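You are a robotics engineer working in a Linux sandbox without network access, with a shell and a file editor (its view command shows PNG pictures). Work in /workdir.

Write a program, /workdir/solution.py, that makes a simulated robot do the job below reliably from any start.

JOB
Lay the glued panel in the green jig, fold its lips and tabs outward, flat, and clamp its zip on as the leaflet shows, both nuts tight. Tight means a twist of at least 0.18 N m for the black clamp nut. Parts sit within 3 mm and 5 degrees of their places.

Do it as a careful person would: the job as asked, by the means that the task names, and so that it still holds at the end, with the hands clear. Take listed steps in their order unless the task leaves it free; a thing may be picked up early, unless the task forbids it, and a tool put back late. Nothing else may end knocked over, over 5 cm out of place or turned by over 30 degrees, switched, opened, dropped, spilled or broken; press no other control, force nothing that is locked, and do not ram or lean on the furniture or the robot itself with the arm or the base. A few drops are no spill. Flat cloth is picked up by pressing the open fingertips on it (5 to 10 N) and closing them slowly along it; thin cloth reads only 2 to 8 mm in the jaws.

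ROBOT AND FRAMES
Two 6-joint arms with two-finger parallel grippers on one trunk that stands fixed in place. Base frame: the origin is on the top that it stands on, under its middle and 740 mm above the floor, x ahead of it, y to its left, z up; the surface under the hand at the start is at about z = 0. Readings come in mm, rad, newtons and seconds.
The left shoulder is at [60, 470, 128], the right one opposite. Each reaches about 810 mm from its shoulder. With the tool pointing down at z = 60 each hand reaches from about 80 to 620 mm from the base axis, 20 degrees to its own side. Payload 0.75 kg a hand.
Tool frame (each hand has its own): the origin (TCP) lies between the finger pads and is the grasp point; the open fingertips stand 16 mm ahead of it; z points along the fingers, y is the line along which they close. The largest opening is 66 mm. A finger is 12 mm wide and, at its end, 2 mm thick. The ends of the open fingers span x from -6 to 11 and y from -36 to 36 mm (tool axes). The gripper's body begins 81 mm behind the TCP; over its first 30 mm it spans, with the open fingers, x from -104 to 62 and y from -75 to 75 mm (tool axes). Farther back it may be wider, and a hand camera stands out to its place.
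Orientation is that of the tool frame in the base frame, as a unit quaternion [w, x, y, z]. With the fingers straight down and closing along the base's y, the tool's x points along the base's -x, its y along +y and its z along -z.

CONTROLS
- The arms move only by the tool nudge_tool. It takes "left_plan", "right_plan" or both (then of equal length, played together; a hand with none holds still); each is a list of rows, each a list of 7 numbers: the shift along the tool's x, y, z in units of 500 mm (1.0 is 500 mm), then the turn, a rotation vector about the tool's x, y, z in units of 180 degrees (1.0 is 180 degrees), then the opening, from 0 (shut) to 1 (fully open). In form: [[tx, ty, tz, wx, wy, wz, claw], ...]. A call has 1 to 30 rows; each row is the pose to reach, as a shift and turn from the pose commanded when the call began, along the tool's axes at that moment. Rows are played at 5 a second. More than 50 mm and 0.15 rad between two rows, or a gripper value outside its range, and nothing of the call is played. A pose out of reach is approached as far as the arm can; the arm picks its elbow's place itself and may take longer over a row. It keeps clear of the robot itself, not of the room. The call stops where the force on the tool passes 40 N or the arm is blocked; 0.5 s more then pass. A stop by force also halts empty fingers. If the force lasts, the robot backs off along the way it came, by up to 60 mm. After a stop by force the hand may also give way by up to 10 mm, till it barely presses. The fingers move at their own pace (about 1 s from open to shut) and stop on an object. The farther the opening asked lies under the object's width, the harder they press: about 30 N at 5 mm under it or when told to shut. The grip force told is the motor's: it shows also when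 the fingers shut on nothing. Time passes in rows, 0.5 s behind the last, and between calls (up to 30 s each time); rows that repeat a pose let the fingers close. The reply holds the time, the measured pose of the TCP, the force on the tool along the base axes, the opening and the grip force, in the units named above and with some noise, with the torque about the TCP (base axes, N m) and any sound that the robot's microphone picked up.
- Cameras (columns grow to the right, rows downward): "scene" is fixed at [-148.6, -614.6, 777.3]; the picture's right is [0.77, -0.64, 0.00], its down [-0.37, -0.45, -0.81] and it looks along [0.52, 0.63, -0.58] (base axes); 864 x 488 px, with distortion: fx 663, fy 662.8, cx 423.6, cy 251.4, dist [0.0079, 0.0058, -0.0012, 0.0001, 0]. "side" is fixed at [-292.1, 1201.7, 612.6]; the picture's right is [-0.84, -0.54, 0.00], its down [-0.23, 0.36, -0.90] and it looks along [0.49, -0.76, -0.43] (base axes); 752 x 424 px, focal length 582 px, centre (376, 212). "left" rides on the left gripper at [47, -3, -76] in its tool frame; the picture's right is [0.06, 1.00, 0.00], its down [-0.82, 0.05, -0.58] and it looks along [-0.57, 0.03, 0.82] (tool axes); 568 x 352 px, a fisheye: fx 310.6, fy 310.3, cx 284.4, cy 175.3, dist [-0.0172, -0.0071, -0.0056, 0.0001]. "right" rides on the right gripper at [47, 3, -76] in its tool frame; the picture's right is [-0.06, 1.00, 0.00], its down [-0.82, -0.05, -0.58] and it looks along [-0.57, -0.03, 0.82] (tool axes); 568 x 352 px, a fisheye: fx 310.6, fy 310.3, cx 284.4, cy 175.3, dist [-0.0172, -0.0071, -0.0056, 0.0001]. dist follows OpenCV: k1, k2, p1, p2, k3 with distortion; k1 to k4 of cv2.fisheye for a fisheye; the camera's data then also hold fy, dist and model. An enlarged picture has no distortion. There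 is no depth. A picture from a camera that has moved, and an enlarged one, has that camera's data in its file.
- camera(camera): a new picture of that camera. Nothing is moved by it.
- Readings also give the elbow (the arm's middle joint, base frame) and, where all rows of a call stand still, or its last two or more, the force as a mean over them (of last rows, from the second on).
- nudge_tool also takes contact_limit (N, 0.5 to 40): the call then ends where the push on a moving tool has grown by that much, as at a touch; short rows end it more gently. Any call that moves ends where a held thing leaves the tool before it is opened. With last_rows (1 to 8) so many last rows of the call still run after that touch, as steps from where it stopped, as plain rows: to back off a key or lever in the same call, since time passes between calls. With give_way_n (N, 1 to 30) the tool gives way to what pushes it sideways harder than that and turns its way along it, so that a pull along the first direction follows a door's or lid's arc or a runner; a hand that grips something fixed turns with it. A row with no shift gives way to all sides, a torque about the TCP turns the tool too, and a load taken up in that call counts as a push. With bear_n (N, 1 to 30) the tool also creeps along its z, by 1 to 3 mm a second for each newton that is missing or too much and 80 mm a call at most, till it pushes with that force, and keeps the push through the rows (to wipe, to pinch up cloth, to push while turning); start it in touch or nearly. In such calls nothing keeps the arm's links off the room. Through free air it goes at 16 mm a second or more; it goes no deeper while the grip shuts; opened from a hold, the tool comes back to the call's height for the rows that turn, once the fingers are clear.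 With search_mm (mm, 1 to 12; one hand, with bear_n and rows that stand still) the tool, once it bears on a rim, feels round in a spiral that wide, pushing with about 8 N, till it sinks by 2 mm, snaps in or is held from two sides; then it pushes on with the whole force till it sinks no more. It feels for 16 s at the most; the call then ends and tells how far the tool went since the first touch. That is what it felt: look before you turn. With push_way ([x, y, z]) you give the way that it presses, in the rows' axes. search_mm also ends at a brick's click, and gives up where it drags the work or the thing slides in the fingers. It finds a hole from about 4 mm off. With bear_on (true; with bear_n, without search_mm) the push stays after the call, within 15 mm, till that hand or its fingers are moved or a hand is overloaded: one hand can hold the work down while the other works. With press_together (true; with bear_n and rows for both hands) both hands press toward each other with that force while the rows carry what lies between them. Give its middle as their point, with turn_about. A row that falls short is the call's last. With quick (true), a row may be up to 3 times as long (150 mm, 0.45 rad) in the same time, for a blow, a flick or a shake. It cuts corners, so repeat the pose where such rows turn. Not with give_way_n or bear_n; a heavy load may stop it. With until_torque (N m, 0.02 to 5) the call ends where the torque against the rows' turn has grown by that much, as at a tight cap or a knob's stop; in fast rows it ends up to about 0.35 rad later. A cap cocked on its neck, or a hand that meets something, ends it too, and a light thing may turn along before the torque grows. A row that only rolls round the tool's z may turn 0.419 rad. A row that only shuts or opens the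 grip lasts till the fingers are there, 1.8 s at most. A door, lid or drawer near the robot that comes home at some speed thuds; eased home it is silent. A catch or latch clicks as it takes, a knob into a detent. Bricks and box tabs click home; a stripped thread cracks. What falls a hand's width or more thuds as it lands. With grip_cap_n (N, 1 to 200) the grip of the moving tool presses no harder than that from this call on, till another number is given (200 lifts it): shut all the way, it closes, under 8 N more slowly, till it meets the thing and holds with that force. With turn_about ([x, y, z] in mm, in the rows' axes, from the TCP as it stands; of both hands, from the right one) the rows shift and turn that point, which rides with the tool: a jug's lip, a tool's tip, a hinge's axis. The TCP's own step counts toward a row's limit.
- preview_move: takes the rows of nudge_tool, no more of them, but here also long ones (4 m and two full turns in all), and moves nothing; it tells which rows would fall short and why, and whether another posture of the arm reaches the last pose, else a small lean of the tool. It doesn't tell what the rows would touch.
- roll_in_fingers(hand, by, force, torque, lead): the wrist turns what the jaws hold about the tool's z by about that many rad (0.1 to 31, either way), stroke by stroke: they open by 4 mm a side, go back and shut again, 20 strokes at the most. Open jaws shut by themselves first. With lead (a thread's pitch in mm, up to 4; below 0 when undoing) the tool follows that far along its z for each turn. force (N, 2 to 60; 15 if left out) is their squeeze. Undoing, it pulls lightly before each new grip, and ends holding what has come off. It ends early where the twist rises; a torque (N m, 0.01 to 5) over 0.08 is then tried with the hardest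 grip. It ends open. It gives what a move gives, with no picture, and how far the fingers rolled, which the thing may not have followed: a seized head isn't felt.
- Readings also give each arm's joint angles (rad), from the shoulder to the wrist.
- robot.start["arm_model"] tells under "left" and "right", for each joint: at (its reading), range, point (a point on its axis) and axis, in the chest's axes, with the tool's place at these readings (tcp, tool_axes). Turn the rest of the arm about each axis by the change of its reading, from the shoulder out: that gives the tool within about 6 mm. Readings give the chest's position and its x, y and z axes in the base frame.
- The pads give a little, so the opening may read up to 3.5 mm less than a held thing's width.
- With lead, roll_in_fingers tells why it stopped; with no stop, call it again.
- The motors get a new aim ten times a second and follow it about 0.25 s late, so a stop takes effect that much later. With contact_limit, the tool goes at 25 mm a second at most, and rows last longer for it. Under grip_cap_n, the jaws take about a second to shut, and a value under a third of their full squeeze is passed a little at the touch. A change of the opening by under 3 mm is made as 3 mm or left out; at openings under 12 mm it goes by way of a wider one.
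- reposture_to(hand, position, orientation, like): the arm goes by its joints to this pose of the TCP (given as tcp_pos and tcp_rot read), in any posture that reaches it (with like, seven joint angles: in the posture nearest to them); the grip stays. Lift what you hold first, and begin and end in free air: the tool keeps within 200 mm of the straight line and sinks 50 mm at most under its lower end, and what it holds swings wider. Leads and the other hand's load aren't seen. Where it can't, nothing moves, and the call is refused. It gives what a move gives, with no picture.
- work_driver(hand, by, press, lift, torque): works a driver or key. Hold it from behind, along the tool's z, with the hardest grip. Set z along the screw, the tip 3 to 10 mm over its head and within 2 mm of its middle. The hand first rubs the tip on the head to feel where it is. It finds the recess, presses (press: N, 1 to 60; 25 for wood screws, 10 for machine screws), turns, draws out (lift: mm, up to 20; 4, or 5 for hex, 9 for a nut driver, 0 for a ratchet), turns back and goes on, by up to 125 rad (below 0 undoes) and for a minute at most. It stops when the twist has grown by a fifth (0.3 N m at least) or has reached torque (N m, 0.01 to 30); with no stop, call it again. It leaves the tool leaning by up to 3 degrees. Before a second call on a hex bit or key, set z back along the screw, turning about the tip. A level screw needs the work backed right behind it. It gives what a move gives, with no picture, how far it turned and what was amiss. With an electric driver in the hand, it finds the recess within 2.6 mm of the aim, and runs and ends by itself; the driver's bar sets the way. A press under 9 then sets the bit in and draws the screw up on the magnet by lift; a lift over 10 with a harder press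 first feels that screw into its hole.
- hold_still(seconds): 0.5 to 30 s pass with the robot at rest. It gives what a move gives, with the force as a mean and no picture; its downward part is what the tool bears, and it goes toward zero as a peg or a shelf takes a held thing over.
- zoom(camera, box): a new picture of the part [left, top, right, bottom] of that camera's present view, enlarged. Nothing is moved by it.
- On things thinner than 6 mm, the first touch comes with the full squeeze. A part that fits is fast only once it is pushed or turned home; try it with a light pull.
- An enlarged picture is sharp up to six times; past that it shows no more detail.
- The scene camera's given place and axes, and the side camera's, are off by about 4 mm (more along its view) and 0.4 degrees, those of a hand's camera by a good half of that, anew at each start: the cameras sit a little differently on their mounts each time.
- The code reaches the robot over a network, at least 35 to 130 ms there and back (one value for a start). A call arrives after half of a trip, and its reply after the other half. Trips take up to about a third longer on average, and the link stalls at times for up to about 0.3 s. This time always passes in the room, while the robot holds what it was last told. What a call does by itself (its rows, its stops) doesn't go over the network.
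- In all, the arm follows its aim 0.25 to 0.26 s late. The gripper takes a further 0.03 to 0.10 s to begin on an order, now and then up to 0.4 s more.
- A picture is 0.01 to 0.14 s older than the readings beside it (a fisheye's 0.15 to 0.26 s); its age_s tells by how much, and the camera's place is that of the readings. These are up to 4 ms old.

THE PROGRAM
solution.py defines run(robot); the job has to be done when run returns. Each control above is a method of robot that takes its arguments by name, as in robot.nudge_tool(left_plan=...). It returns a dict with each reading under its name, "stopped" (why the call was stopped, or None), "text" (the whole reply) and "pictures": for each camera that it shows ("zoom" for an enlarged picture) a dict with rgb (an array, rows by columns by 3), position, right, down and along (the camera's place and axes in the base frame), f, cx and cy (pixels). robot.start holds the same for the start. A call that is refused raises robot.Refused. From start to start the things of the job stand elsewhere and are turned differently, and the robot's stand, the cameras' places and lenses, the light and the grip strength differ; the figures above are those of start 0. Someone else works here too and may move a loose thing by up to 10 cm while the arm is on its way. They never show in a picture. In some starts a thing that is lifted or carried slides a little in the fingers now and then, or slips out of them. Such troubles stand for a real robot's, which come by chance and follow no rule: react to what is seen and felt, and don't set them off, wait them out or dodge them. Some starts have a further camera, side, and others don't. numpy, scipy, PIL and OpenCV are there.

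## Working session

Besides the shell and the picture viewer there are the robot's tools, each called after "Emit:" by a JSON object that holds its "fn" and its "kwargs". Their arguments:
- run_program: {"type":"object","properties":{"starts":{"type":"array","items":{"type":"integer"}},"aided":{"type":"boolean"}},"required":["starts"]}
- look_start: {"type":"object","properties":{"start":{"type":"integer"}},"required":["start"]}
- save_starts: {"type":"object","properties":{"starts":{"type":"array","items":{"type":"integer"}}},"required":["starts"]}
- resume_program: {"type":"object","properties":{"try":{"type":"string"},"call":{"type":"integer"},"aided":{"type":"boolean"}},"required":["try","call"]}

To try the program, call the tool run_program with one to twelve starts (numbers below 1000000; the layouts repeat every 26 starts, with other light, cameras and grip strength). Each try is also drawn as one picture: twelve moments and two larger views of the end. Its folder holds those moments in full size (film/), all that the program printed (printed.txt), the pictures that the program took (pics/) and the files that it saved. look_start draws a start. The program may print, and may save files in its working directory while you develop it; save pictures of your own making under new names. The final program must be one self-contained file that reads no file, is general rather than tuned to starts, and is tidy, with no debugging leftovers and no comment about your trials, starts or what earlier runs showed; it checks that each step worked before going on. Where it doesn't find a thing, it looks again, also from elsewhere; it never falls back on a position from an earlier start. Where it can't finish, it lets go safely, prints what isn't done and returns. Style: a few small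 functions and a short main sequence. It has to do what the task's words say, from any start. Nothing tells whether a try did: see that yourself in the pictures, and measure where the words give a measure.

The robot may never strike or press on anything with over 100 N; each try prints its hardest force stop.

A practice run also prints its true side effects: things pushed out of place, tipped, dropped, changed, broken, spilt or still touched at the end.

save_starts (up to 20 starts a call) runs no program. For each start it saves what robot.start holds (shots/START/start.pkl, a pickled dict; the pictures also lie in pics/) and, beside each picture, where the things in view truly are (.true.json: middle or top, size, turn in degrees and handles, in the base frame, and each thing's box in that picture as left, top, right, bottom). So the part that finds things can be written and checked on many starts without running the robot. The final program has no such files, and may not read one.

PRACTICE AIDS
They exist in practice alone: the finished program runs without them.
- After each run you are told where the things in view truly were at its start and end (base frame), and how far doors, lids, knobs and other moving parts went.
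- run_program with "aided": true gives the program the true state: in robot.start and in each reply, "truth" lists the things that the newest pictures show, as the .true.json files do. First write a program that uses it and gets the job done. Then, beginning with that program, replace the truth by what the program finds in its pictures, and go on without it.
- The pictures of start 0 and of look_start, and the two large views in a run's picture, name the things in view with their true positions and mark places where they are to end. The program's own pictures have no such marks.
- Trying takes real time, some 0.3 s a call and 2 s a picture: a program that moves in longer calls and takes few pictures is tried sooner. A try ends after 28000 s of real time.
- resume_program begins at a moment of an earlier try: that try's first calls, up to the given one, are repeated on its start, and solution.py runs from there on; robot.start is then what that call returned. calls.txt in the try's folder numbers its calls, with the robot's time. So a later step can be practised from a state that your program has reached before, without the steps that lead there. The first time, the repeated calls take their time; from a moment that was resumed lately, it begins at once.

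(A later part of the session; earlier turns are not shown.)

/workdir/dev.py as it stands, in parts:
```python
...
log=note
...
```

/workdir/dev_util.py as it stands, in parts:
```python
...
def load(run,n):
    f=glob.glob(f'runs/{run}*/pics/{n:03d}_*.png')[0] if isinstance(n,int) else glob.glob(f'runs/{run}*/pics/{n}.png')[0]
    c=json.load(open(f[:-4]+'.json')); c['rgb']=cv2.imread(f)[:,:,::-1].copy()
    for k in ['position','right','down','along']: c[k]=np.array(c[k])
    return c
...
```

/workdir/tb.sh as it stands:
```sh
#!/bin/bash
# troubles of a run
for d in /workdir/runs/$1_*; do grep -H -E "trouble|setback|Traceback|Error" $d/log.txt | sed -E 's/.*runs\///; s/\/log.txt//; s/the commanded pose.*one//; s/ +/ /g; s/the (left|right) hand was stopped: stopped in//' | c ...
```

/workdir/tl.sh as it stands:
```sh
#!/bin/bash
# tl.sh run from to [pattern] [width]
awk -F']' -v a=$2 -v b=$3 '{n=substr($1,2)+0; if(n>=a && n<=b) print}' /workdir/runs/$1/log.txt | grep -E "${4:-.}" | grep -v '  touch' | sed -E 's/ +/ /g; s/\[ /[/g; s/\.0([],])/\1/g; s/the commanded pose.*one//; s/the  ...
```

Emit:
{"fn": "run_program", "kwargs": {"starts": [41,65,66,67,68,69,70,138], "aided": true}}

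```text
start 41: the program ran to its end; ended at 795 s after 461 calls; force stops 0; side effects: none; picture: runs/067_start41/film.png
truly, at the start (base frame, mm): glued purse panel middle [287.0, 427.0, 15.0], turned -84.0 degrees; black zip middle [263.0, -145.0, 17.0], turned 10.0 degrees; white stiffener frame middle [275.0, -210.0, 15.0], turned 10.0 degrees; red press pad middle [429.0, 95.0, 17.0], turned -88.0 degrees; press bar middle [493.0, 98.0, 18.0], turned -88.0 degrees; black clamp nut middle [403.0, 345.0, 8.0], turned -91.0 degrees; black clamp nut middle [568.0, 457.0, 8.0], turned 107.0 degrees; letter e type middle [388.0, -467.0, 20.0], turned -90.0 degrees; letter r type middle [388.0, -511.0, 20.0], turned 90.0 degrees; letter t type middle [442.0, -489.0, 20.0], turned -90.0 degrees; letter m type middle [442.0, -533.0, 20.0], turned -90.0 degrees; slotted plate middle [370.0, -365.0, 17.0], turned 0.0 degrees; type board middle [415.0, -555.0, 5.0], turned -90.0 degrees; plate rest middle [370.0, -365.0, 7.0], turned -90.0 degrees; leaflet middle [609.0, -555.0, 133.0], turned -90.0 degrees; lower window lip middle [311.0, 429.0, 19.0], turned to 68.0 degrees (shut 0.0, open 110.0)
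truly, at the end (base frame, mm): glued purse panel middle [305.0, 115.0, 21.0], turned -90.0 degrees; black zip middle [335.0, 115.0, 25.0], turned -90.0 degrees; white stiffener frame middle [336.0, 114.0, 24.0], turned 90.0 degrees; red press pad middle [336.0, 114.0, 28.0], turned -90.0 degrees; press bar middle [336.0, 115.0, 36.0], turned -90.0 degrees; black clamp nut middle [335.0, 250.0, 47.0], turned -143.0 degrees; black clamp nut middle [335.0, -20.0, 47.0], turned 33.0 degrees; panel rest middle [287.0, 427.0, 7.0], turned -84.0 degrees; letter e type middle [388.0, -467.0, 20.0], turned -90.0 degrees; letter r type middle [388.0, -511.0, 20.0], turned 90.0 degrees; slotted plate middle [370.0, -365.0, 17.0], turned 0.0 degrees; plate rest middle [370.0, -365.0, 7.0], turned -90.0 degrees; letter t type middle [442.0, -489.0, 20.0], turned -90.0 degrees; letter m type middle [442.0, -533.0, 20.0], turned -90.0 degrees; type board middle [415.0, -555.0, 5.0], turned -90.0 degrees; leaflet middle [609.0, -555.0, 133.0], turned -90.0 degrees
truly, parts that move: lower window lip turns from 0 (shut) to 110 (open) degrees: 68 at the start, -0 to 68 on the way, -0 at the end; upper window lip turns from 0 (shut) to 110 (open) degrees: 68 at the start, -0 to 68 on the way, -0 at the end; second end tab turns from 0 (shut) to 110 (open) degrees: 68 at the start, -0 to 68 on the way, -0 at the end; first end tab turns from 0 (shut) to 110 (open) degrees: 68 at the start, -0 to 68 on the way, -0 at the end

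start 65: the program ran to its end; ended at 732 s after 425 calls; force stops 0; side effects: none; picture: runs/067_start65/film.png
truly, at the start (base frame, mm): glued purse panel middle [262.0, 396.0, 15.0], turned -81.0 degrees; black zip middle [360.0, -141.0, 17.0], turned -4.0 degrees; white stiffener frame middle [355.0, -207.0, 15.0], turned -4.0 degrees; red press pad middle [436.0, 108.0, 17.0], turned -91.0 degrees; press bar middle [500.0, 107.0, 18.0], turned -91.0 degrees; black clamp nut middle [382.0, 466.0, 8.0], turned -14.0 degrees; black clamp nut middle [451.0, 340.0, 8.0], turned 118.0 degrees; letter e type middle [388.0, -467.0, 20.0], turned -90.0 degrees; letter r type middle [388.0, -511.0, 20.0], turned 90.0 degrees; letter t type middle [442.0, -489.0, 20.0], turned -90.0 degrees; letter m type middle [442.0, -533.0, 20.0], turned -90.0 degrees; slotted plate middle [370.0, -365.0, 17.0], turned 0.0 degrees; type board middle [415.0, -555.0, 5.0], turned -90.0 degrees; plate rest middle [370.0, -365.0, 7.0], turned -90.0 degrees; leaflet middle [609.0, -555.0, 133.0], turned -90.0 degrees; upper window lip middle [299.0, 401.0, 19.0], turned to 68.0 degrees (shut 0.0, open 110.0)
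truly, at the end (base frame, mm): glued purse panel middle [305.0, 114.0, 21.0], turned -90.0 degrees; black zip middle [336.0, 114.0, 25.0], turned -90.0 degrees; white stiffener frame middle [336.0, 114.0, 24.0], turned -90.0 degrees; red press pad middle [336.0, 114.0, 28.0], turned -90.0 degrees; press bar middle [335.0, 114.0, 36.0], turned -90.0 degrees; black clamp nut middle [335.0, 250.0, 47.0], turned -110.0 degrees; black clamp nut middle [336.0, -20.0, 47.0], turned 110.0 degrees; panel rest middle [262.0, 396.0, 7.0], turned -81.0 degrees; letter e type middle [388.0, -467.0, 20.0], turned -90.0 degrees; letter r type middle [388.0, -511.0, 20.0], turned 90.0 degrees; slotted plate middle [370.0, -365.0, 17.0], turned 0.0 degrees; plate rest middle [370.0, -365.0, 7.0], turned -90.0 degrees; letter t type middle [442.0, -489.0, 20.0], turned -90.0 degrees; letter m type middle [442.0, -533.0, 20.0], turned -90.0 degrees; type board middle [415.0, -555.0, 5.0], turned -90.0 degrees; leaflet middle [609.0, -555.0, 133.0], turned -90.0 degrees
truly, parts that move: upper window lip turns from 0 (shut) to 110 (open) degrees: 68 at the start, -0 to 68 on the way, -0 at the end; lower window lip turns from 0 (shut) to 110 (open) degrees: 68 at the start, -0 to 68 on the way, -0 at the end; first end tab turns from 0 (shut) to 110 (open) degrees: 68 at the start, -0 to 68 on the way, -0 at the end; second end tab turns from 0 (shut) to 110 (open) degrees: 68 at the start, -0 to 68 on the way, -0 at the end

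start 66: the program ran to its end; ended at 743 s after 409 calls; force stops 0; side effects: none; picture: runs/067_start66/film.png
truly, at the start (base frame, mm): glued purse panel middle [236.0, 408.0, 15.0], turned -91.0 degrees; black zip middle [239.0, -131.0, 17.0], turned 7.0 degrees; white stiffener frame middle [247.0, -196.0, 15.0], turned 7.0 degrees; red press pad middle [430.0, 137.0, 17.0], turned -94.0 degrees; press bar middle [494.0, 132.0, 18.0], turned -94.0 degrees; black clamp nut middle [542.0, 424.0, 8.0], turned -76.0 degrees; black clamp nut middle [481.0, 444.0, 8.0], turned 104.0 degrees; letter e type middle [388.0, -467.0, 20.0], turned -90.0 degrees; letter r type middle [388.0, -511.0, 20.0], turned 90.0 degrees; letter t type middle [442.0, -489.0, 20.0], turned -90.0 degrees; letter m type middle [442.0, -533.0, 20.0], turned -90.0 degrees; slotted plate middle [370.0, -365.0, 17.0], turned 0.0 degrees; type board middle [415.0, -555.0, 5.0], turned -90.0 degrees; plate rest middle [370.0, -365.0, 7.0], turned -90.0 degrees; leaflet middle [609.0, -555.0, 133.0], turned -90.0 degrees; upper window lip middle [273.0, 407.0, 19.0], turned to 68.0 degrees (shut 0.0, open 110.0)
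truly, at the end (base frame, mm): glued purse panel middle [306.0, 114.0, 21.0], turned -90.0 degrees; black zip middle [335.0, 114.0, 25.0], turned -90.0 degrees; white stiffener frame middle [337.0, 115.0, 24.0], turned 90.0 degrees; red press pad middle [336.0, 114.0, 28.0], turned -90.0 degrees; press bar middle [335.0, 115.0, 36.0], turned -90.0 degrees; black clamp nut middle [336.0, -20.0, 47.0], turned 98.0 degrees; black clamp nut middle [335.0, 250.0, 47.0], turned -152.0 degrees; panel rest middle [236.0, 408.0, 7.0], turned -91.0 degrees; letter e type middle [388.0, -467.0, 20.0], turned -90.0 degrees; letter r type middle [388.0, -511.0, 20.0], turned 90.0 degrees; slotted plate middle [370.0, -365.0, 17.0], turned 0.0 degrees; plate rest middle [370.0, -365.0, 7.0], turned -90.0 degrees; letter t type middle [442.0, -489.0, 20.0], turned -90.0 degrees; letter m type middle [442.0, -533.0, 20.0], turned -90.0 degrees; type board middle [415.0, -555.0, 5.0], turned -90.0 degrees; leaflet middle [609.0, -555.0, 133.0], turned -90.0 degrees
truly, parts that move: upper window lip turns from 0 (shut) to 110 (open) degrees: 68 at the start, -0 to 68 on the way, -0 at the end; lower window lip turns from 0 (shut) to 110 (open) degrees: 68 at the start, -0 to 68 on the way, -0 at the end; second end tab turns from 0 (shut) to 110 (open) degrees: 68 at the start, -0 to 68 on the way, -0 at the end; first end tab turns from 0 (shut) to 110 (open) degrees: 68 at the start, -0 to 68 on the way, -0 at the end

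start 67: the program ran to its end; ended at 786 s after 443 calls; force stops 0; side effects: none; picture: runs/067_start67/film.png
truly, at the start (base frame, mm): glued purse panel middle [287.0, 427.0, 15.0], turned -84.0 degrees; black zip middle [263.0, -145.0, 17.0], turned 10.0 degrees; white stiffener frame middle [275.0, -210.0, 15.0], turned 10.0 degrees; red press pad middle [429.0, 95.0, 17.0], turned -88.0 degrees; press bar middle [493.0, 98.0, 18.0], turned -88.0 degrees; black clamp nut middle [403.0, 345.0, 8.0], turned -91.0 degrees; black clamp nut middle [568.0, 457.0, 8.0], turned 107.0 degrees; second end tab middle [327.0, 345.0, 18.0], turned to 68.0 degrees (shut 0.0, open 110.0); lower window lip middle [311.0, 430.0, 19.0], turned to 68.0 degrees (shut 0.0, open 110.0); upper window lip middle [324.0, 431.0, 19.0], turned to 68.0 degrees (shut 0.0, open 110.0); zip rest middle [269.0, -178.0, 7.0], turned -80.0 degrees; panel rest middle [287.0, 427.0, 7.0], turned -84.0 degrees; bar rest middle [461.0, 97.0, 7.0], turned -88.0 degrees; first end tab middle [308.0, 516.0, 18.0], turned to 68.0 degrees (shut 0.0, open 110.0); leaflet middle [645.0, 116.0, 133.0], turned -90.0 degrees; slotted plate middle [370.0, -365.0, 17.0], turned 0.0 degrees
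truly, at the end (base frame, mm): glued purse panel middle [305.0, 114.0, 21.0], turned -90.0 degrees; black zip middle [336.0, 115.0, 25.0], turned -90.0 degrees; white stiffener frame middle [337.0, 115.0, 24.0], turned 90.0 degrees; red press pad middle [336.0, 115.0, 28.0], turned -90.0 degrees; press bar middle [336.0, 115.0, 36.0], turned -90.0 degrees; black clamp nut middle [335.0, 250.0, 47.0], turned 159.0 degrees; black clamp nut middle [336.0, -20.0, 47.0], turned 36.0 degrees; panel rest middle [287.0, 427.0, 7.0], turned -84.0 degrees; letter e type middle [388.0, -467.0, 20.0], turned -90.0 degrees; letter r type middle [388.0, -511.0, 20.0], turned 90.0 degrees; slotted plate middle [370.0, -365.0, 17.0], turned 0.0 degrees; plate rest middle [370.0, -365.0, 7.0], turned -90.0 degrees; letter t type middle [442.0, -489.0, 20.0], turned -90.0 degrees; letter m type middle [442.0, -533.0, 20.0], turned -90.0 degrees; type board middle [415.0, -555.0, 5.0], turned -90.0 degrees; leaflet middle [609.0, -555.0, 133.0], turned -90.0 degrees
truly, parts that move: second end tab turns from 0 (shut) to 110 (open) degrees: 68 at the start, -0 to 68 on the way, -0 at the end; lower window lip turns from 0 (shut) to 110 (open) degrees: 68 at the start, -0 to 68 on the way, -0 at the end; upper window lip turns from 0 (shut) to 110 (open) degrees: 68 at the start, -0 to 68 on the way, -0 at the end; first end tab turns from 0 (shut) to 110 (open) degrees: 68 at the start, -0 to 68 on the way, -0 at the end

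start 68: the program ran to its end; ended at 779 s after 434 calls; force stops 0; side effects: none; picture: runs/067_start68/film.png
truly, at the start (base frame, mm): glued purse panel middle [328.0, 406.0, 15.0], turned -87.0 degrees; black zip middle [345.0, -126.0, 17.0], turned -16.0 degrees; white stiffener frame middle [326.0, -189.0, 15.0], turned -16.0 degrees; red press pad middle [426.0, 97.0, 17.0], turned -89.0 degrees; press bar middle [490.0, 98.0, 18.0], turned -89.0 degrees; black clamp nut middle [489.0, 318.0, 8.0], turned -174.0 degrees; black clamp nut middle [468.0, 396.0, 8.0], turned 141.0 degrees; zip rest middle [335.0, -157.0, 7.0], turned -106.0 degrees; bar rest middle [458.0, 98.0, 7.0], turned -89.0 degrees; lower window lip middle [352.0, 407.0, 19.0], turned to 68.0 degrees (shut 0.0, open 110.0); upper window lip middle [365.0, 408.0, 19.0], turned to 68.0 degrees (shut 0.0, open 110.0); panel rest middle [328.0, 406.0, 7.0], turned -87.0 degrees; first end tab middle [354.0, 494.0, 18.0], turned to 68.0 degrees (shut 0.0, open 110.0); leaflet middle [632.0, 79.0, 133.0], turned -89.0 degrees; slotted plate middle [370.0, -365.0, 17.0], turned 0.0 degrees; plate rest middle [370.0, -365.0, 7.0], turned -90.0 degrees
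truly, at the end (base frame, mm): glued purse panel middle [306.0, 114.0, 21.0], turned -90.0 degrees; black zip middle [335.0, 114.0, 25.0], turned -90.0 degrees; white stiffener frame middle [335.0, 116.0, 24.0], turned -90.0 degrees; red press pad middle [335.0, 114.0, 28.0], turned -90.0 degrees; press bar middle [335.0, 116.0, 36.0], turned -90.0 degrees; black clamp nut middle [336.0, -20.0, 47.0], turned -82.0 degrees; black clamp nut middle [335.0, 250.0, 47.0], turned -50.0 degrees; letter e type middle [388.0, -467.0, 20.0], turned -90.0 degrees; letter r type middle [388.0, -511.0, 20.0], turned 90.0 degrees; panel rest middle [328.0, 406.0, 7.0], turned -87.0 degrees; slotted plate middle [370.0, -365.0, 17.0], turned 0.0 degrees; plate rest middle [370.0, -365.0, 7.0], turned -90.0 degrees; letter t type middle [442.0, -489.0, 20.0], turned -90.0 degrees; letter m type middle [442.0, -533.0, 20.0], turned -90.0 degrees; type board middle [415.0, -555.0, 5.0], turned -90.0 degrees; leaflet middle [609.0, -555.0, 133.0], turned -90.0 degrees
truly, parts that move: lower window lip turns from 0 (shut) to 110 (open) degrees: 68 at the start, -0 to 68 on the way, -0 at the end; upper window lip turns from 0 (shut) to 110 (open) degrees: 68 at the start, -0 to 68 on the way, -0 at the end; first end tab turns from 0 (shut) to 110 (open) degrees: 68 at the start, -0 to 68 on the way, -0 at the end; second end tab turns from 0 (shut) to 110 (open) degrees: 68 at the start, -0 to 68 on the way, -0 at the end

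start 69: the program ran to its end; ended at 733 s after 412 calls; force stops 0; side effects: none; picture: runs/067_start69/film.png
truly, at the start (base frame, mm): glued purse panel middle [251.0, 453.0, 15.0], turned -88.0 degrees; black zip middle [413.0, -71.0, 17.0], turned -13.0 degrees; white stiffener frame middle [398.0, -136.0, 15.0], turned -13.0 degrees; red press pad middle [438.0, 165.0, 17.0], turned -90.0 degrees; press bar middle [502.0, 165.0, 18.0], turned -90.0 degrees; black clamp nut middle [430.0, 356.0, 8.0], turned -73.0 degrees; black clamp nut middle [382.0, 415.0, 8.0], turned -16.0 degrees; letter r type middle [388.0, -461.0, 20.0], turned 90.0 degrees; letter m type middle [442.0, -483.0, 20.0], turned -90.0 degrees; letter e type middle [388.0, -417.0, 20.0], turned -90.0 degrees; letter t type middle [442.0, -439.0, 20.0], turned -90.0 degrees; type board middle [415.0, -505.0, 5.0], turned -90.0 degrees; leaflet middle [609.0, -505.0, 133.0], turned -90.0 degrees; slotted plate middle [370.0, -315.0, 17.0], turned 0.0 degrees; plate rest middle [370.0, -315.0, 7.0], turned -90.0 degrees; upper window lip middle [288.0, 454.0, 19.0], turned to 68.0 degrees (shut 0.0, open 110.0)
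truly, at the end (base frame, mm): glued purse panel middle [305.0, 165.0, 21.0], turned -90.0 degrees; black zip middle [336.0, 166.0, 25.0], turned -90.0 degrees; white stiffener frame middle [336.0, 165.0, 24.0], turned -90.0 degrees; red press pad middle [336.0, 164.0, 28.0], turned -90.0 degrees; press bar middle [336.0, 164.0, 36.0], turned -90.0 degrees; black clamp nut middle [335.0, 30.0, 47.0], turned -148.0 degrees; black clamp nut middle [335.0, 300.0, 47.0], turned -119.0 degrees; panel rest middle [251.0, 453.0, 7.0], turned -88.0 degrees; letter r type middle [388.0, -461.0, 20.0], turned 90.0 degrees; letter e type middle [388.0, -417.0, 20.0], turned -90.0 degrees; type board middle [415.0, -505.0, 5.0], turned -90.0 degrees; letter m type middle [442.0, -483.0, 20.0], turned -90.0 degrees; letter t type middle [442.0, -439.0, 20.0], turned -90.0 degrees; slotted plate middle [370.0, -315.0, 17.0], turned 0.0 degrees; plate rest middle [370.0, -315.0, 7.0], turned -90.0 degrees; leaflet middle [609.0, -505.0, 133.0], turned -90.0 degrees
truly, parts that move: upper window lip turns from 0 (shut) to 110 (open) degrees: 68 at the start, -0 to 68 on the way, -0 at the end; lower window lip turns from 0 (shut) to 110 (open) degrees: 68 at the start, -0 to 68 on the way, -0 at the end; first end tab turns from 0 (shut) to 110 (open) degrees: 68 at the start, -0 to 68 on the way, -0 at the end; second end tab turns from 0 (shut) to 110 (open) degrees: 68 at the start, -0 to 68 on the way, -0 at the end

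start 70: the program ran to its end; ended at 752 s after 436 calls; force stops 0; side effects: none; picture: runs/067_start70/film.png
truly, at the start (base frame, mm): glued purse panel middle [343.0, 412.0, 15.0], turned -91.0 degrees; black zip middle [360.0, -105.0, 17.0], turned -3.0 degrees; white stiffener frame middle [357.0, -170.0, 15.0], turned -3.0 degrees; red press pad middle [433.0, 105.0, 17.0], turned -87.0 degrees; press bar middle [497.0, 109.0, 18.0], turned -87.0 degrees; black clamp nut middle [462.0, 460.0, 8.0], turned -143.0 degrees; black clamp nut middle [513.0, 479.0, 8.0], turned 178.0 degrees; letter e type middle [388.0, -467.0, 20.0], turned -90.0 degrees; letter r type middle [388.0, -511.0, 20.0], turned 90.0 degrees; letter t type middle [442.0, -489.0, 20.0], turned -90.0 degrees; letter m type middle [442.0, -533.0, 20.0], turned -90.0 degrees; slotted plate middle [370.0, -365.0, 17.0], turned 0.0 degrees; type board middle [415.0, -555.0, 5.0], turned -90.0 degrees; plate rest middle [370.0, -365.0, 7.0], turned -90.0 degrees; leaflet middle [609.0, -555.0, 133.0], turned -90.0 degrees; lower window lip middle [367.0, 412.0, 19.0], turned to 68.0 degrees (shut 0.0, open 110.0)
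truly, at the end (base frame, mm): glued purse panel middle [306.0, 115.0, 21.0], turned -90.0 degrees; black zip middle [335.0, 116.0, 25.0], turned -90.0 degrees; white stiffener frame middle [333.0, 115.0, 24.0], turned -90.0 degrees; red press pad middle [335.0, 114.0, 28.0], turned -90.0 degrees; press bar middle [335.0, 116.0, 36.0], turned -90.0 degrees; black clamp nut middle [336.0, -20.0, 47.0], turned 126.0 degrees; black clamp nut middle [336.0, 250.0, 47.0], turned 52.0 degrees; letter e type middle [388.0, -467.0, 20.0], turned -90.0 degrees; letter r type middle [388.0, -511.0, 20.0], turned 90.0 degrees; panel rest middle [343.0, 412.0, 7.0], turned -91.0 degrees; slotted plate middle [370.0, -365.0, 17.0], turned 0.0 degrees; plate rest middle [370.0, -365.0, 7.0], turned -90.0 degrees; letter t type middle [442.0, -489.0, 20.0], turned -90.0 degrees; letter m type middle [442.0, -533.0, 20.0], turned -90.0 degrees; type board middle [415.0, -555.0, 5.0], turned -90.0 degrees; leaflet middle [609.0, -555.0, 133.0], turned -90.0 degrees
truly, parts that move: lower window lip turns from 0 (shut) to 110 (open) degrees: 68 at the start, -0 to 68 on the way, -0 at the end; upper window lip turns from 0 (shut) to 110 (open) degrees: 68 at the start, -0 to 68 on the way, -0 at the end; second end tab turns from 0 (shut) to 110 (open) degrees: 68 at the start, -0 to 68 on the way, -0 at the end; first end tab turns from 0 (shut) to 110 (open) degrees: 68 at the start, -0 to 68 on the way, -0 at the end

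start 138: the program ran to its end; ended at 805 s after 428 calls; force stops 0; side effects: none; picture: runs/067_start138/film.png
truly, at the start (base frame, mm): glued purse panel middle [287.0, 515.0, 15.0], turned -101.0 degrees; black zip middle [397.0, -34.0, 17.0], turned -19.0 degrees; white stiffener frame middle [375.0, -96.0, 15.0], turned -19.0 degrees; red press pad middle [438.0, 215.0, 17.0], turned -90.0 degrees; press bar middle [502.0, 215.0, 18.0], turned -90.0 degrees; black clamp nut middle [479.0, 526.0, 8.0], turned 110.0 degrees; black clamp nut middle [248.0, 236.0, 8.0], turned -157.0 degrees; letter m type middle [442.0, -433.0, 20.0], turned -90.0 degrees; letter r type middle [388.0, -411.0, 20.0], turned 90.0 degrees; type board middle [415.0, -455.0, 5.0], turned -90.0 degrees; letter t type middle [442.0, -389.0, 20.0], turned -90.0 degrees; letter e type middle [388.0, -367.0, 20.0], turned -90.0 degrees; leaflet middle [609.0, -455.0, 133.0], turned -90.0 degrees; slotted plate middle [370.0, -265.0, 17.0], turned 0.0 degrees; plate rest middle [370.0, -265.0, 7.0], turned -90.0 degrees; upper window lip middle [324.0, 508.0, 19.0], turned to 68.0 degrees (shut 0.0, open 110.0)
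truly, at the end (base frame, mm): glued purse panel middle [305.0, 215.0, 21.0], turned -90.0 degrees; black zip middle [335.0, 216.0, 25.0], turned -90.0 degrees; white stiffener frame middle [335.0, 215.0, 24.0], turned -90.0 degrees; red press pad middle [336.0, 214.0, 28.0], turned -90.0 degrees; press bar middle [336.0, 214.0, 36.0], turned -90.0 degrees; black clamp nut middle [335.0, 350.0, 47.0], turned 16.0 degrees; black clamp nut middle [335.0, 80.0, 47.0], turned -120.0 degrees; panel rest middle [287.0, 515.0, 7.0], turned -101.0 degrees; letter r type middle [388.0, -411.0, 20.0], turned 90.0 degrees; letter e type middle [388.0, -367.0, 20.0], turned -90.0 degrees; type board middle [415.0, -455.0, 5.0], turned -90.0 degrees; letter m type middle [442.0, -433.0, 20.0], turned -90.0 degrees; letter t type middle [442.0, -389.0, 20.0], turned -90.0 degrees; slotted plate middle [370.0, -265.0, 17.0], turned 0.0 degrees; plate rest middle [370.0, -265.0, 7.0], turned -90.0 degrees; lower window lip middle [327.0, 215.0, 22.0], turned to -0.0 degrees (shut 0.0, open 110.0)
truly, parts that move: upper window lip turns from 0 (shut) to 110 (open) degrees: 68 at the start, -0 to 68 on the way, -0 at the end; lower window lip turns from 0 (shut) to 110 (open) degrees: 68 at the start, -0 to 68 on the way, -0 at the end; second end tab turns from 0 (shut) to 110 (open) degrees: 68 at the start, -0 to 68 on the way, -0 at the end; first end tab turns from 0 (shut) to 110 (open) degrees: 68 at the start, -0 to 68 on the way, -0 at the end
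```

```bash
cd /workdir && ./tb.sh 067; grep -n -E "checkpoint" runs/067_start70/log.txt | cut -c1-80; ./tl.sh 067_start70 100 260 'frame|seated|in hand|lowered|released|dipped|pushed|trouble' 220
```

```text
067_start65:[255] trouble the nut is no longer where it was 40.5 TRUE [445.0, 445.0, 8.0] y-13.0 t0 [0.0, 15.0]
22:[22] checkpoint find the jig
24:[25] checkpoint clear its notch
62:[88] checkpoint lay the panel and fold its flaps
97:[129] checkpoint lay the zip
124:[168] checkpoint lay the frame
155:[205] checkpoint lay the pad
194:[253] checkpoint lay the bar
243:[342] checkpoint put on and tighten the left nut
278:[434] checkpoint put on and tighten the right nut
[106] in hand True 0.4 52/52 e12/12 s-0.03 [34.05 -0.25 19.23 119.57 118.93 15.82] in jig [-0.37 -2.07 47.09 -0.08 -0.07 0.4 ] TRUE [336, 113, 49] y-90.0 t1 [46, 53]
[114] in hand True 0.1 51/53 e12/12 s0.02 [34.42 -0.2 19.05 119.45 118.8 15.57] in jig [0.57 0.66 34.63 0.24 -0.22 0.07] TRUE [337, 115, 37] y-90.0 t0 [34, 40]
[115] dipped [1.42 4.38 33.52 3.08 0.22 -0.14] [5.2 10.2 1.5] TRUE [338, 119, 35] y-90.0 t1 [30, 40]
[116] pushed [-0.31 -1.04 33.41 3.07 -0.38 0.23] [11.9 25.6 -0.5] TRUE [336, 114, 35] y-90.0 t1 [30, 40]
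[122] lowered [0.38 -1.47 27.9 0.08 -0.31 0.1 ] [-3.4 -5.8 0. ] TRUE [336, 114, 29] y-90.0 t2 [22, 36]
[123] released TRUE [336, 115, 25] y-90.0 t0 [23, 28]
[129] seated? zip [0.71 -0.03 -0.51 -0.06 1.35 -0.07] TRUE [336, 115, 25] y-90.0 t0 [23, 28]
[131] recognise frame scene 0.4 214/214 e32/32 s0.03 True [359.36 -167.45 11.63 -0.49 0.29 86.9 ]
[131] recognise frame scene 0.4 161/214 e1/32 s0.04 False [385.01 -169.96 14.02 -0. -0. 85. ]
[131] recognise frame scene 0.6 151/214 e1/32 s0.04 False [317.46 -164.98 13.96 -0. -0.01 85. ]
[133] recognise frame right 0.3 214/214 e32/32 s-0.07 True [357.71 -168.56 13.93 0.36 -0.45 87.1 ]
[133] grasp frame right -30 -90 15 30
[148] in hand True 0.4 94/95 e16/16 s-0.14 [33.48 0.04 21.1 118.97 119.35 15.25] in jig [-0.11 -1.9 42.29 -0.03 -0.33 -0.16] TRUE [336, 113, 43] y-90.0 t0 [42, 45]
[156] in hand True 0.2 92/95 e16/16 s-0.12 [33.38 0.09 21.04 118.98 119.32 15. ] in jig [1.52 -0.36 32. 0.25 -0.19 -0.1 ] TRUE [337, 115, 32] y-90.0 t0 [31, 33]
[161] lowered [0.88 -0.25 26.45 0.17 0.31 -0.13] [-4.5 -7.6 -1.2] TRUE [336, 115, 26] y-90.0 t1 [25, 28]
[162] released TRUE [336, 115, 24] y-90.0 t0 [24, 25]
[166] recognise frame left 0.2 169/214 e32/32 s0.06 True [337.13 117.37 23.44 -0.51 0.68 -0.34]
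[168] aslant frame 5.0 162/214 e30/32 s-0.17 True
[168] seated? frame [-0.36 0.06 -0.68 -0.05 3.29 -0.15] TRUE [336, 115, 24] y-90.0 t0 [24, 25]
[168] checkpoint lay the frame
[184] in hand True 0.6 69/69 e11/11 s-0.11 [2.14 0.05 14.83 126.77 127.1 0.41] in jig [-0.39 0.62 45.59 -0.07 -0.08 -0.12] TRUE [335, 115, 49] y-90.0 t0 [46, 52]
[188] in hand True 0.1 68/69 e11/11 s-0.04 [1.43 0.06 14.96 126.83 127.07 0.12] in jig [1.03 -0.87 35.22 0.27 -0.3 -0.01] TRUE [336, 114, 39] y-90.0 t1 [35, 42]
[195] in hand True 0.0 70/70 e11/11 s-0.01 [1.2 0.05 15.05 126.83 127.06 0.09] in jig [1.67 -1.11 37.59 0. 0.14 0.14] TRUE [337, 114, 41] y-90.0 t0 [38, 44]
[196] dipped [0.76 4.81 32.73 2.97 0.04 0.36] [-0.9 0.4 -0.9] TRUE [336, 120, 36] y-90.0 t2 [30, 43]
[197] pushed [1.86 -1.25 32.58 3.27 0.18 -0.18] [-9.1 11.8 -0.5] TRUE [337, 114, 36] y-90.0 t2 [29, 43]
[199] lowered [1.57 -1.35 28.99 1.26 0.24 -0.07] [-1.1 3.6 -2.4] TRUE [337, 114, 33] y-90.0 t0 [29, 36]
[200] released TRUE [336, 114, 28] y-90.0 t0 [25, 31]
[205] seated? pad [0.08 -1.04 -1.47 -0.12 -0.48 -0.06] TRUE [336, 114, 28] y-90.0 t0 [25, 31]
[231] in hand True 0.1 65/80 e8/8 s0.02 [2.65 0.25 8.93 127.15 127.2 0.38] in jig [-1.48 0.68 66.01 0.05 -0.13 0.24] TRUE [333, 115, 70] y-90.0 t0 [66, 74]
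[238] in hand True 0.2 72/81 e8/8 s0.03 [2.99 0.16 9.55 127.03 126.97 0.75] in jig [-0.36 -0.1 56.99 -0.67 -0.02 -0.05] TRUE [335, 114, 62] y-90.0 t0 [57, 67]
[247] lowered [-0.43 1.44 30.78 -0.53 0.03 -0.12] [7.5 -12.1 2. ] TRUE [335, 116, 36] y-90.0 t0 [32, 40]
[248] released TRUE [335, 116, 36] y-90.0 t0 [32, 40]
[253] seated? bar [-0.78 0.86 -0.58 0.09 -1.07 0.09] TRUE [335, 116, 36] y-90.0 t0 [32, 40]
```

```bash
cd /workdir && for d in runs/067_* runs/065_* runs/063_*; do echo -n "$(basename $d): "; grep -E "seated\? frame" $d/log.txt | tail -1 | sed -E 's/ +/ /g' | cut -c1-160; done
```

```text
067_start138: [171] seated? frame [-0.12 0.02 -0.77 0.04 3. 0.08] TRUE [335.0, 215.0, 24.0] y-90.0 t0 [24.0, 25.0]
067_start41: [166] seated? frame [-0.15 -1.28 -0.9 -0. 2.56 0.07] TRUE [336.0, 114.0, 24.0] y90.0 t0 [24.0, 25.0]
067_start65: [161] seated? frame [-0.13 -1.29 -0.63 -0.04 3.47 -0.11] TRUE [336.0, 114.0, 24.0] y-90.0 t0 [24.0, 25.0]
067_start66: [160] seated? frame [ 0.58 0.08 -0.89 0.04 2.64 0.18] TRUE [337.0, 115.0, 24.0] y90.0 t0 [24.0, 25.0]
067_start67: [184] seated? frame [-0.24 -0.8 -0.88 0.04 3.05 -0.15] TRUE [335.0, 114.0, 24.0] y90.0 t0 [24.0, 25.0]
067_start68: [165] seated? frame [ 0.33 0.22 -0.94 0.07 2.62 -0.01] TRUE [336.0, 115.0, 24.0] y-90.0 t0 [24.0, 25.0]
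067_start69: [163] seated? frame [-0.41 0.46 -0.7 -0.08 3.25 -0.09] TRUE [336.0, 165.0, 24.0] y-90.0 t0 [24.0, 25.0]
067_start70: [168] seated? frame [-0.36 0.06 -0.68 -0.05 3.29 -0.15] TRUE [336.0, 115.0, 24.0] y-90.0 t0 [24.0, 25.0]
065_start13: [178] seated? frame [-0.83 -0.89 -0.67 0.01 3.04 -0.06] TRUE [335.0, 114.0, 24.0] y-90.0 t0 [24.0, 25.0]
065_start14: [237] seated? frame [-0.4 -1.49 -0.87 0. 3.27 -0.03] TRUE [336.0, 114.0, 24.0] y90.0 t0 [24.0, 25.0]
065_start15: [198] seated? frame [ 0.11 -0.78 -0.86 -0.06 2.78 -0.14] TRUE [335.0, 114.0, 24.0] y90.0 t0 [24.0, 25.0]
065_start16: [193] seated? frame [ 0.42 -0.01 -0.7 -0.08 3.37 -0.14] TRUE [336.0, 115.0, 24.0] y-90.0 t0 [24.0, 25.0]
065_start17: [166] seated? frame [-0.2 0.1 -0.79 -0.05 2.85 -0.1 ] TRUE [335.0, 165.0, 24.0] y-90.0 t0 [24.0, 25.0]
065_start18: [214] seated? frame [ 0.4 0.52 -0.78 -0.08 2.98 -0.18] TRUE [336.0, 115.0, 24.0] y-90.0 t0 [24.0, 25.0]
063_start104: [180] seated? frame [ 0.51 -0.02 -0.7 -0.12 3.54 -0.04] TRUE [336.0, 165.0, 24.0] y-90.0 t0 [24.0, 25.0]
063_start105: [180] seated? frame [ 0.36 -0.67 -0.51 0.11 1.83 -0. ] TRUE [335.0, 114.0, 24.0] y90.0 t0 [24.0, 25.0]
063_start106: [188] seated? frame [-0.17 -1.36 -0.6 -0.13 3.59 -0.16] TRUE [336.0, 114.0, 24.0] y-90.0 t0 [24.0, 25.0]
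063_start107: [209] seated? frame [-0.47 0.22 -0.71 -0.16 3.41 -0.07] TRUE [335.0, 115.0, 24.0] y-90.0 t0 [24.0, 25.0]
063_start108: [262] seated? frame [-0.14 -0.82 -0.39 -0.02 1.57 -0.01] TRUE [336.0, 114.0, 25.0] y-90.0 t2 [23.0, 26.0]
063_start109: [176] seated? frame [-0.55 -0.64 -0.74 -0.17 2.75 0.02] TRUE [335.0, 114.0, 24.0] y90.0 t0 [24.0, 25.0]
063_start110: [213] seated? frame [-0.7 -0.56 -0.81 -0.03 2.56 0.2 ] TRUE [335.0, 115.0, 24.0] y90.0 t0 [24.0, 25.0]
063_start111: [168] seated? frame [-0.73 -0.79 -0.65 0.02 1.81 -0.08] TRUE [335.0, 114.0, 24.0] y-90.0 t0 [24.0, 25.0]
063_start113: [197] seated? frame [ 0.97 -1.29 -0.79 -0.13 3.04 -0.19] TRUE [337.0, 114.0, 24.0] y-90.0 t0 [24.0, 25.0]
063_start114: [186] seated? frame [-0.16 -0.63 -0.82 0. 2.63 -0.03] TRUE [286.0, 164.0, 24.0] y-90.0 t0 [24.0, 25.0]
063_start115: [223] seated? frame [-0.38 -0.57 -0.84 -0.12 3.1 -0.09] TRUE [336.0, 114.0, 24.0] y90.0 t0 [24.0, 25.0]
063_start116: [212] seated? frame [-0.32 -1.35 -0.65 -0.01 2.52 0.2 ] TRUE [337.0, 114.0, 24.0] y-90.0 t0 [24.0, 25.0]
```

```bash
cd /workdir && cat > fm.py <<'E'
import pickle,sys,glob,numpy as np
for d in sorted(glob.glob(f'runs/{sys.argv[1]}*')):
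    try: R=pickle.load(open(d+'/rec.pkl','rb'))
    except Exception as e: print(d,'no rec'); continue
    ck={}
    for l in open(d+'/log.txt'):
        if 'checkpoint' in l: ck[l.split('checkpoint ')[1].strip()]=int(l[1:l.index(']')])
    a=ck.get('lay the frame')
    if not a: continue
    out=[];last=None
    for n,(k,kw,r) in enumerate(R['calls'],1):
        for t in r.get('truth',[]):
            if t['name']=='white stiffener frame' and n>=a:
                c=(t['centre'][0],t['centre'][1],t['yaw'])
                if c!=last: out.append(f'{n}:{c[0]:.0f},{c[1]:.0f},{c[2]:.0f}'); last=c
    print(d[5:], 'pad',ck.get('lay the pad'),'bar',ck.get('lay the bar'),' '.join(out[:14]), '... end', out[-1] if out else None)
E
python3 fm.py 067; python3 fm.py 065; python3 fm.py 063
```

```text
067_start138 pad 211 bar 255 171:335,215,-90 ... end 171:335,215,-90
067_start41 pad 232 bar 271 166:336,114,90 ... end 166:336,114,90
067_start65 pad 202 bar 245 161:336,114,-90 ... end 161:336,114,-90
067_start66 pad 195 bar 237 160:337,115,90 ... end 160:337,115,90
067_start67 pad 219 bar 269 184:335,114,90 212:336,114,89 214:337,114,90 263:337,115,90 ... end 263:337,115,90
067_start68 pad 228 bar 272 165:336,115,-90 204:336,116,-90 265:335,116,-90 ... end 265:335,116,-90
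067_start69 pad 204 bar 246 163:336,165,-90 ... end 163:336,165,-90
067_start70 pad 205 bar 253 168:336,115,-90 200:335,115,-90 247:334,115,-90 248:333,115,-90 ... end 248:333,115,-90
065_start13 pad 216 bar 263 178:335,114,-90 ... end 178:335,114,-90
065_start14 pad 266 bar 304 237:336,114,90 ... end 237:336,114,90
065_start15 pad 232 bar 283 198:335,114,90 ... end 198:335,114,90
065_start16 pad 231 bar 277 193:336,115,-90 ... end 193:336,115,-90
065_start17 pad 203 bar 242 166:335,165,-90 ... end 166:335,165,-90
065_start18 pad 253 bar 302 214:336,115,-90 ... end 214:336,115,-90
063_start104 pad 219 bar 261 180:336,165,-90 ... end 180:336,165,-90
063_start105 pad 217 bar 265 180:335,114,90 ... end 180:335,114,90
063_start106 pad 230 bar 280 188:336,114,-90 ... end 188:336,114,-90
063_start107 pad 248 bar 292 209:335,115,-90 286:336,115,-90 ... end 286:336,115,-90
063_start108 pad 295 bar 335 262:336,114,-90 ... end 262:336,114,-90
063_start109 pad 211 bar 259 176:335,114,90 206:335,115,90 ... end 206:335,115,90
063_start110 pad 276 bar 338 213:335,115,90 259:336,115,90 ... end 259:336,115,90
063_start111 pad 201 bar 245 168:335,114,-90 238:334,114,-90 ... end 238:334,114,-90
063_start113 pad 227 bar 282 197:337,114,-90 222:336,114,-90 ... end 222:336,114,-90
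063_start114 pad 219 bar 264 186:286,164,-90 214:285,164,-90 ... end 214:285,164,-90
063_start115 pad 278 bar 321 223:336,114,90 263:336,116,90 313:335,116,90 314:336,116,90 ... end 314:336,116,90
063_start116 pad 254 bar 303 212:337,114,-90 247:336,113,-90 249:334,114,-89 ... end 249:334,114,-89
```

```bash
cd /workdir && cat > tr2.py <<'E'
import pickle,sys,numpy as np
R=pickle.load(open(f'runs/{sys.argv[1]}/rec.pkl','rb'))
a,b=int(sys.argv[2]),int(sys.argv[3])
for n,(k,kw,r) in enumerate(R['calls'],1):
    if a<=n<=b:
        s=' | '.join(f"{t['name'].split()[-1]} {t['centre'][0]:.0f},{t['centre'][1]:.0f},{t['centre'][2]:.0f} t{t.get('tilt')} {t['foot_top_z'][0]:.0f}-{t['foot_top_z'][1]:.0f}" for t in r.get('truth',[]) if t['name'] in ('white stiffener frame','black zip','red press pad','press bar','glued purse panel'))
        print(n,k[:5],r.get('left_tcp_pos'),r.get('left_contact_force'),r.get('left_gripper_width'),s)
E
python3 tr2.py 067_start70 238 250; awk -F']' '{n=substr($1,2)+0; if(n>=238 && n<=250) print}' runs/067_start70/log.txt | cut -c1-170; echo; python3 tr2.py 063_start116 244 250;  awk -F']' '{n=substr($1,2)+0; if(n>=240 && n<=250) print}' runs/063_start116/log.txt | cut -c1-170
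```

```text
238 camer None None None panel 306,115,21 t0 20-21 | zip 336,115,25 t0 23-28 | frame 335,115,24 t0 23-25 | pad 336,114,28 t0 25-31 | bar 335,114,62 t0 57-67
239 nudge [333.0, 115.4, 65.2] [1.3, -2.2, 2.3] 31.5 panel 306,115,21 t0 20-21 | zip 336,115,25 t0 23-28 | frame 335,115,24 t0 23-25 | pad 336,114,28 t0 25-31 | bar 335,115,57 t0 53-62
240 nudge [334.2, 114.9, 63.3] [-3.4, 4.1, 0.1] 31.5 panel 306,115,21 t0 20-21 | zip 336,115,25 t0 23-28 | frame 335,115,24 t0 23-25 | pad 336,114,28 t0 25-31 | bar 336,115,55 t0 50-60
241 nudge [334.4, 115.0, 59.9] [-4.0, 4.6, -0.4] 31.5 panel 306,115,21 t0 20-21 | zip 336,115,25 t0 23-28 | frame 335,115,24 t0 23-25 | pad 336,114,28 t0 25-31 | bar 336,115,52 t0 48-56
242 nudge [335.1, 113.7, 57.6] [-3.5, 2.6, 2.0] 31.5 panel 306,115,21 t0 20-21 | zip 336,115,25 t0 23-28 | frame 335,115,24 t0 23-25 | pad 336,114,28 t0 25-31 | bar 336,114,50 t0 45-54
243 nudge [335.1, 113.8, 57.6] [1.4, -3.0, 0.3] 31.5 panel 306,115,21 t0 20-21 | zip 336,115,25 t0 23-28 | frame 335,115,24 t0 23-25 | pad 336,114,28 t0 25-31 | bar 336,114,50 t0 45-54
244 nudge [334.7, 114.8, 51.6] [2.1, -1.9, 2.0] 31.5 panel 306,115,21 t0 20-21 | zip 336,115,25 t0 23-28 | frame 335,115,24 t0 23-25 | pad 336,114,28 t0 25-31 | bar 336,115,44 t0 40-48
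245 nudge [334.5, 115.0, 50.2] [-4.1, 4.6, 0.0] 31.5 panel 306,115,21 t0 20-21 | zip 336,115,25 t0 23-28 | frame 335,115,24 t0 23-25 | pad 336,114,28 t0 25-31 | bar 336,115,42 t0 38-46
246 nudge [334.0, 116.1, 46.7] [2.2, -2.8, 1.6] 31.5 panel 306,115,21 t0 20-21 | zip 336,115,25 t0 23-28 | frame 335,115,24 t0 23-25 | pad 336,114,28 t0 25-31 | bar 335,116,38 t0 34-43
247 nudge [333.5, 116.1, 43.8] [7.5, -12.1, 2.0] 31.5 panel 306,115,21 t0 20-21 | zip 335,115,25 t0 22-28 | frame 334,115,24 t0 23-25 | pad 335,114,28 t0 25-31 | bar 335,116,36 t0 32-40
248 nudge [333.5, 117.2, 43.9] [4.7, -6.6, -1.0] 38.5 panel 306,115,21 t0 20-21 | zip 335,116,25 t0 23-28 | frame 333,115,24 t0 23-25 | pad 335,114,28 t0 25-31 | bar 335,116,36 t0 32-40
249 nudge [333.5, 117.8, 70.0] [-2.7, 2.3, -3.4] 38.5 panel 306,115,21 t0 20-21 | zip 335,116,25 t0 23-28 | frame 333,115,24 t0 23-25 | pad 335,114,28 t0 25-31 | bar 335,116,36 t0 32-40
250 nudge [335.8, 118.0, 193.1] [3.4, -2.9, 1.7] 66.0 panel 306,115,21 t0 20-21 | zip 335,116,25 t0 23-28 | frame 333,115,24 t0 23-25 | pad 335,114,28 t0 25-31 | bar 335,116,36 t0 32-40
[238] jig 0.7 29/29 e13/13 s-0.08
[238] in hand True 0.2 72/81 e8/8 s0.03 [  2.99   0.16   9.55 127.03 126.97   0.75] in jig [-0.36 -0.1  56.99 -0.67 -0.02 -0.05] TRUE [335.0, 114.0, 62.0] y-90.0 t0 [57.0
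[239]   touch 3.5 4.8 [ 1.3 -2.2  2.3]
[240]   touch 7.0 6.8 [-3.4  4.1  0.1]
[241]   touch 10.5 10.2 [-4.   4.6 -0.4]
[242]   touch 12.9 12.4 [-3.5  2.6  2. ]
[243] over stud [ 1.44 -0.81 44.57 -0.43 -0.03 -0.2 ] [ 1.4 -3.   0.3] TRUE [336.0, 114.0, 50.0] y-90.0 t0 [45.0, 54.0]
[243] miss [ 1.42 -0.74  0.19]
[244]   touch 3.5 6.1 [ 2.1 -1.9  2. ]
[245]   touch 7.0 7.5 [-4.1  4.6  0. ]
[246]   touch 9.3 11.1 [ 2.2 -2.8  1.6]
[247] lowered [-0.43  1.44 30.78 -0.53  0.03 -0.12] [  7.5 -12.1   2. ] TRUE [335.0, 116.0, 36.0] y-90.0 t0 [32.0, 40.0]
[248] released TRUE [335.0, 116.0, 36.0] y-90.0 t0 [32.0, 40.0]

244 camer None None None panel 306,114,21 t0 20-21 | zip 336,114,25 t0 23-28 | frame 337,114,24 t0 24-25 | pad 336,116,40 t1 36-44 | bar 495,114,18 t0 14-22
245 nudge [336.9, 121.8, 46.7] [-3.0, 4.4, -1.6] 28.8 panel 306,114,21 t0 20-21 | zip 336,114,25 t0 23-28 | frame 337,114,24 t0 24-25 | pad 336,120,36 t3 27-44 | bar 495,114,18 t0 14-22
246 nudge [338.0, 115.9, 45.9] [-6.5, 13.0, -0.1] 28.8 panel 306,114,21 t0 20-21 | zip 336,114,25 t0 23-28 | frame 337,114,24 t0 24-25 | pad 337,114,35 t3 26-43 | bar 495,114,18 t0 14-22
247 nudge [337.1, 116.3, 42.8] [7.3, -10.0, -1.0] 28.8 panel 306,114,21 t0 20-21 | zip 335,114,25 t0 22-28 | frame 336,113,24 t0 23-25 | pad 336,114,32 t1 28-36 | bar 495,114,18 t0 14-22
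248 nudge [337.1, 116.3, 42.8] [2.4, -1.7, 0.6] 28.8 panel 306,114,21 t0 20-21 | zip 335,114,25 t0 22-28 | frame 336,113,24 t0 23-25 | pad 336,114,32 t1 28-36 | bar 495,114,18 t0 14-22
249 nudge [336.5, 117.0, 43.2] [-3.6, 5.1, -2.3] 35.9 panel 306,114,21 t0 20-21 | zip 335,114,25 t0 23-28 | frame 334,114,24 t0 23-25 | pad 335,114,28 t0 25-31 | bar 495,114,18 t0 14-22
250 nudge [336.6, 117.2, 65.9] [-1.0, -1.0, -2.4] 35.9 panel 306,114,21 t0 20-21 | zip 335,114,25 t0 23-28 | frame 334,114,24 t0 23-25 | pad 335,114,28 t0 25-31 | bar 495,114,18 t0 14-22
[244] jig 1.4 40/39 e17/18 s-0.15
[244] in hand True 0.0 68/68 e11/11 s-0.01 [   1.75    0.13   12.28 -126.9  -127.56   -0.8 ] in jig [ 0.69  1.4  36.64  0.47  0.21  0.19] TRUE [336.0, 116.0, 40.0] y-90.0
[245] dipped [ 0.35  5.46 32.34  3.09  0.06  0.2 ] [-3.   4.4 -1.6] TRUE [336.0, 120.0, 36.0] y-90.0 t3 [27.0, 44.0]
[246] pushed [ 1.34 -0.43 31.49  3.29  0.41 -0.06] [-6.5 13.  -0.1] TRUE [337.0, 114.0, 35.0] y-90.0 t3 [26.0, 43.0]
[247]   touch 1.0 0.2 [  7.3 -10.   -1. ]
[248] lowered [ 0.44 -0.46 28.39  1.16  0.2  -0.26] [ 2.4 -1.7  0.6] TRUE [336.0, 114.0, 32.0] y-90.0 t1 [28.0, 36.0]
[249] released TRUE [335.0, 114.0, 28.0] y-90.0 t0 [25.0, 31.0]
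```

```bash
cd /workdir && python3 - <<'E'
import pickle,numpy as np
np.set_printoptions(precision=2,suppress=True,linewidth=200)
R=pickle.load(open('runs/067_start70/rec.pkl','rb'))
for n,(k,kw,r) in enumerate(R['calls'],1):
    if 235<=n<=249 and k=='nudge_tool':
        rows=np.array(kw['left_plan'])
        print(n,len(rows),'last row',rows[-1,:3]*500,rows[-1,3:6]*180,'q',np.degrees(r['left_joint angles'])[[0,1,3,4,5,6]],r['t'],r['left_tcp_pos'])
print(R['calls'][246][2]['text'][:900])
E
```

```text
235 4 last row [-0.2  -0.15 -0.06] [ 0.02 -0.05 -0.06] q [ 50.71  22.8   89.32   4.01  68.3  -36.33] 416.4 [333.5, 114.8, 69.8]
236 4 last row [ 0.05 -0.07  0.  ] [ 0.06 -0.03  0.04] q [ 50.71  22.69  89.32   4.18  68.3  -36.78] 417.8 [333.3, 114.5, 70.0]
237 4 last row [ 0.1  -0.04 -0.24] [ 0.03 -0.04 -0.12] q [ 50.71  22.69  89.32   4.18  68.3  -36.61] 419.2 [333.1, 114.5, 70.1]
239 2 last row [ 2.66 -0.89 13.58] [ 0.56  1.3  -0.1 ] q [ 50.71  22.98  89.73   4.18  67.72 -36.78] 420.4 [333.0, 115.4, 65.2]
240 2 last row [-3.92  2.58 -0.55] [-0.49 -0.49  0.04] q [ 50.71  23.32  89.78   4.01  67.32 -36.5 ] 421.3 [334.2, 114.9, 63.3]
241 2 last row [0.39 0.17 3.51] [ 0.04  0.26 -0.05] q [ 50.71  23.72  89.73   3.9   67.09 -36.61] 422.3 [334.4, 115.0, 59.9]
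242 2 last row [-0.03  0.35  2.56] [-0.04  0.09 -0.04] q [ 50.71  24.01  89.73   4.01  66.81 -36.73] 423.3 [335.1, 113.7, 57.6]
243 1 last row [ 0.44  0.46 -7.  ] [-0.22 -0.91  0.26] q [ 50.71  24.01  89.73   4.01  66.81 -36.78] 424.1 [335.1, 113.8, 57.6]
244 2 last row [ 3.29 -1.79 13.67] [ 0.65  1.29 -0.22] q [ 50.71  24.41  90.3    4.01  65.89 -36.78] 425.0 [334.7, 114.8, 51.6]
245 1 last row [-2.37  1.31 -0.51] [-0.22 -0.16 -0.06] q [ 50.71  24.58  90.3    4.01  65.78 -36.61] 425.9 [334.5, 115.0, 50.2]
246 1 last row [ 2.58 -1.4   5.72] [ 0.15  0.35 -0.12] q [ 50.71  24.58  90.99   3.9   64.97 -36.5 ] 426.7 [334.0, 116.1, 46.7]
247 1 last row [-0.54  1.62 -8.  ] [-0.54 -1.26  0.03] q [ 50.71  24.58  91.62   4.18  64.23 -36.78] 427.5 [333.5, 116.1, 43.8]
248 5 last row [ 0. -0.  0.] [-0.  0. -0.] q [ 50.59  24.58  91.67   4.01  64.23 -36.5 ] 429.2 [333.5, 117.2, 43.9]
249 7 last row [  0.21  -2.26 -22.07] [ 0.09 -0.2   0.15] q [ 50.48  22.29  90.01   4.13  68.01 -36.78] 431.2 [333.5, 117.8, 70.0]
t: 427.5
left_tcp_pos: [333.5, 116.1, 43.8]
left_tcp_rot: [-0.008, 0.679, 0.734, -0.032]
left_contact_force: [7.5, -12.1, 2.0]
left_wrist_torque: [0.37, 0.18, -0.04]
left_gripper_width: 31.5
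left_grip_force: 32.9
left_joint angles: [0.885, 0.429, 0.0, 1.599, 0.073, 1.121, -0.642]
left_elbow: [174.0, 330.9, 376.1]
right_tcp_pos: [291.5, -467.5, 203.7]
right_tcp_rot: [0.002, -0.016, 1.0, 0.002]
right_contact_force: [0.4, 0.0, 0.3]
right_wrist_torque: [-0.02, 0.01, -0.02]
right_gripper_width: 66.0
right_grip_force: 0.0
right_joint angles: [0.007, -0.421, 0.0, 2.068, 0.003, 1.492, -0.024]
right_elbow: [-8.1, -470.0, 426.0]
left joints allow a turn about the tool's z of: [2.269, -3.665]
chest position: [0.0, 0.0, 128.1]
chest axes: [[1.0, 0.0, 0.0], [0.0, 1.0, 0.0], [0.0, 0.0, 1.0]]
```

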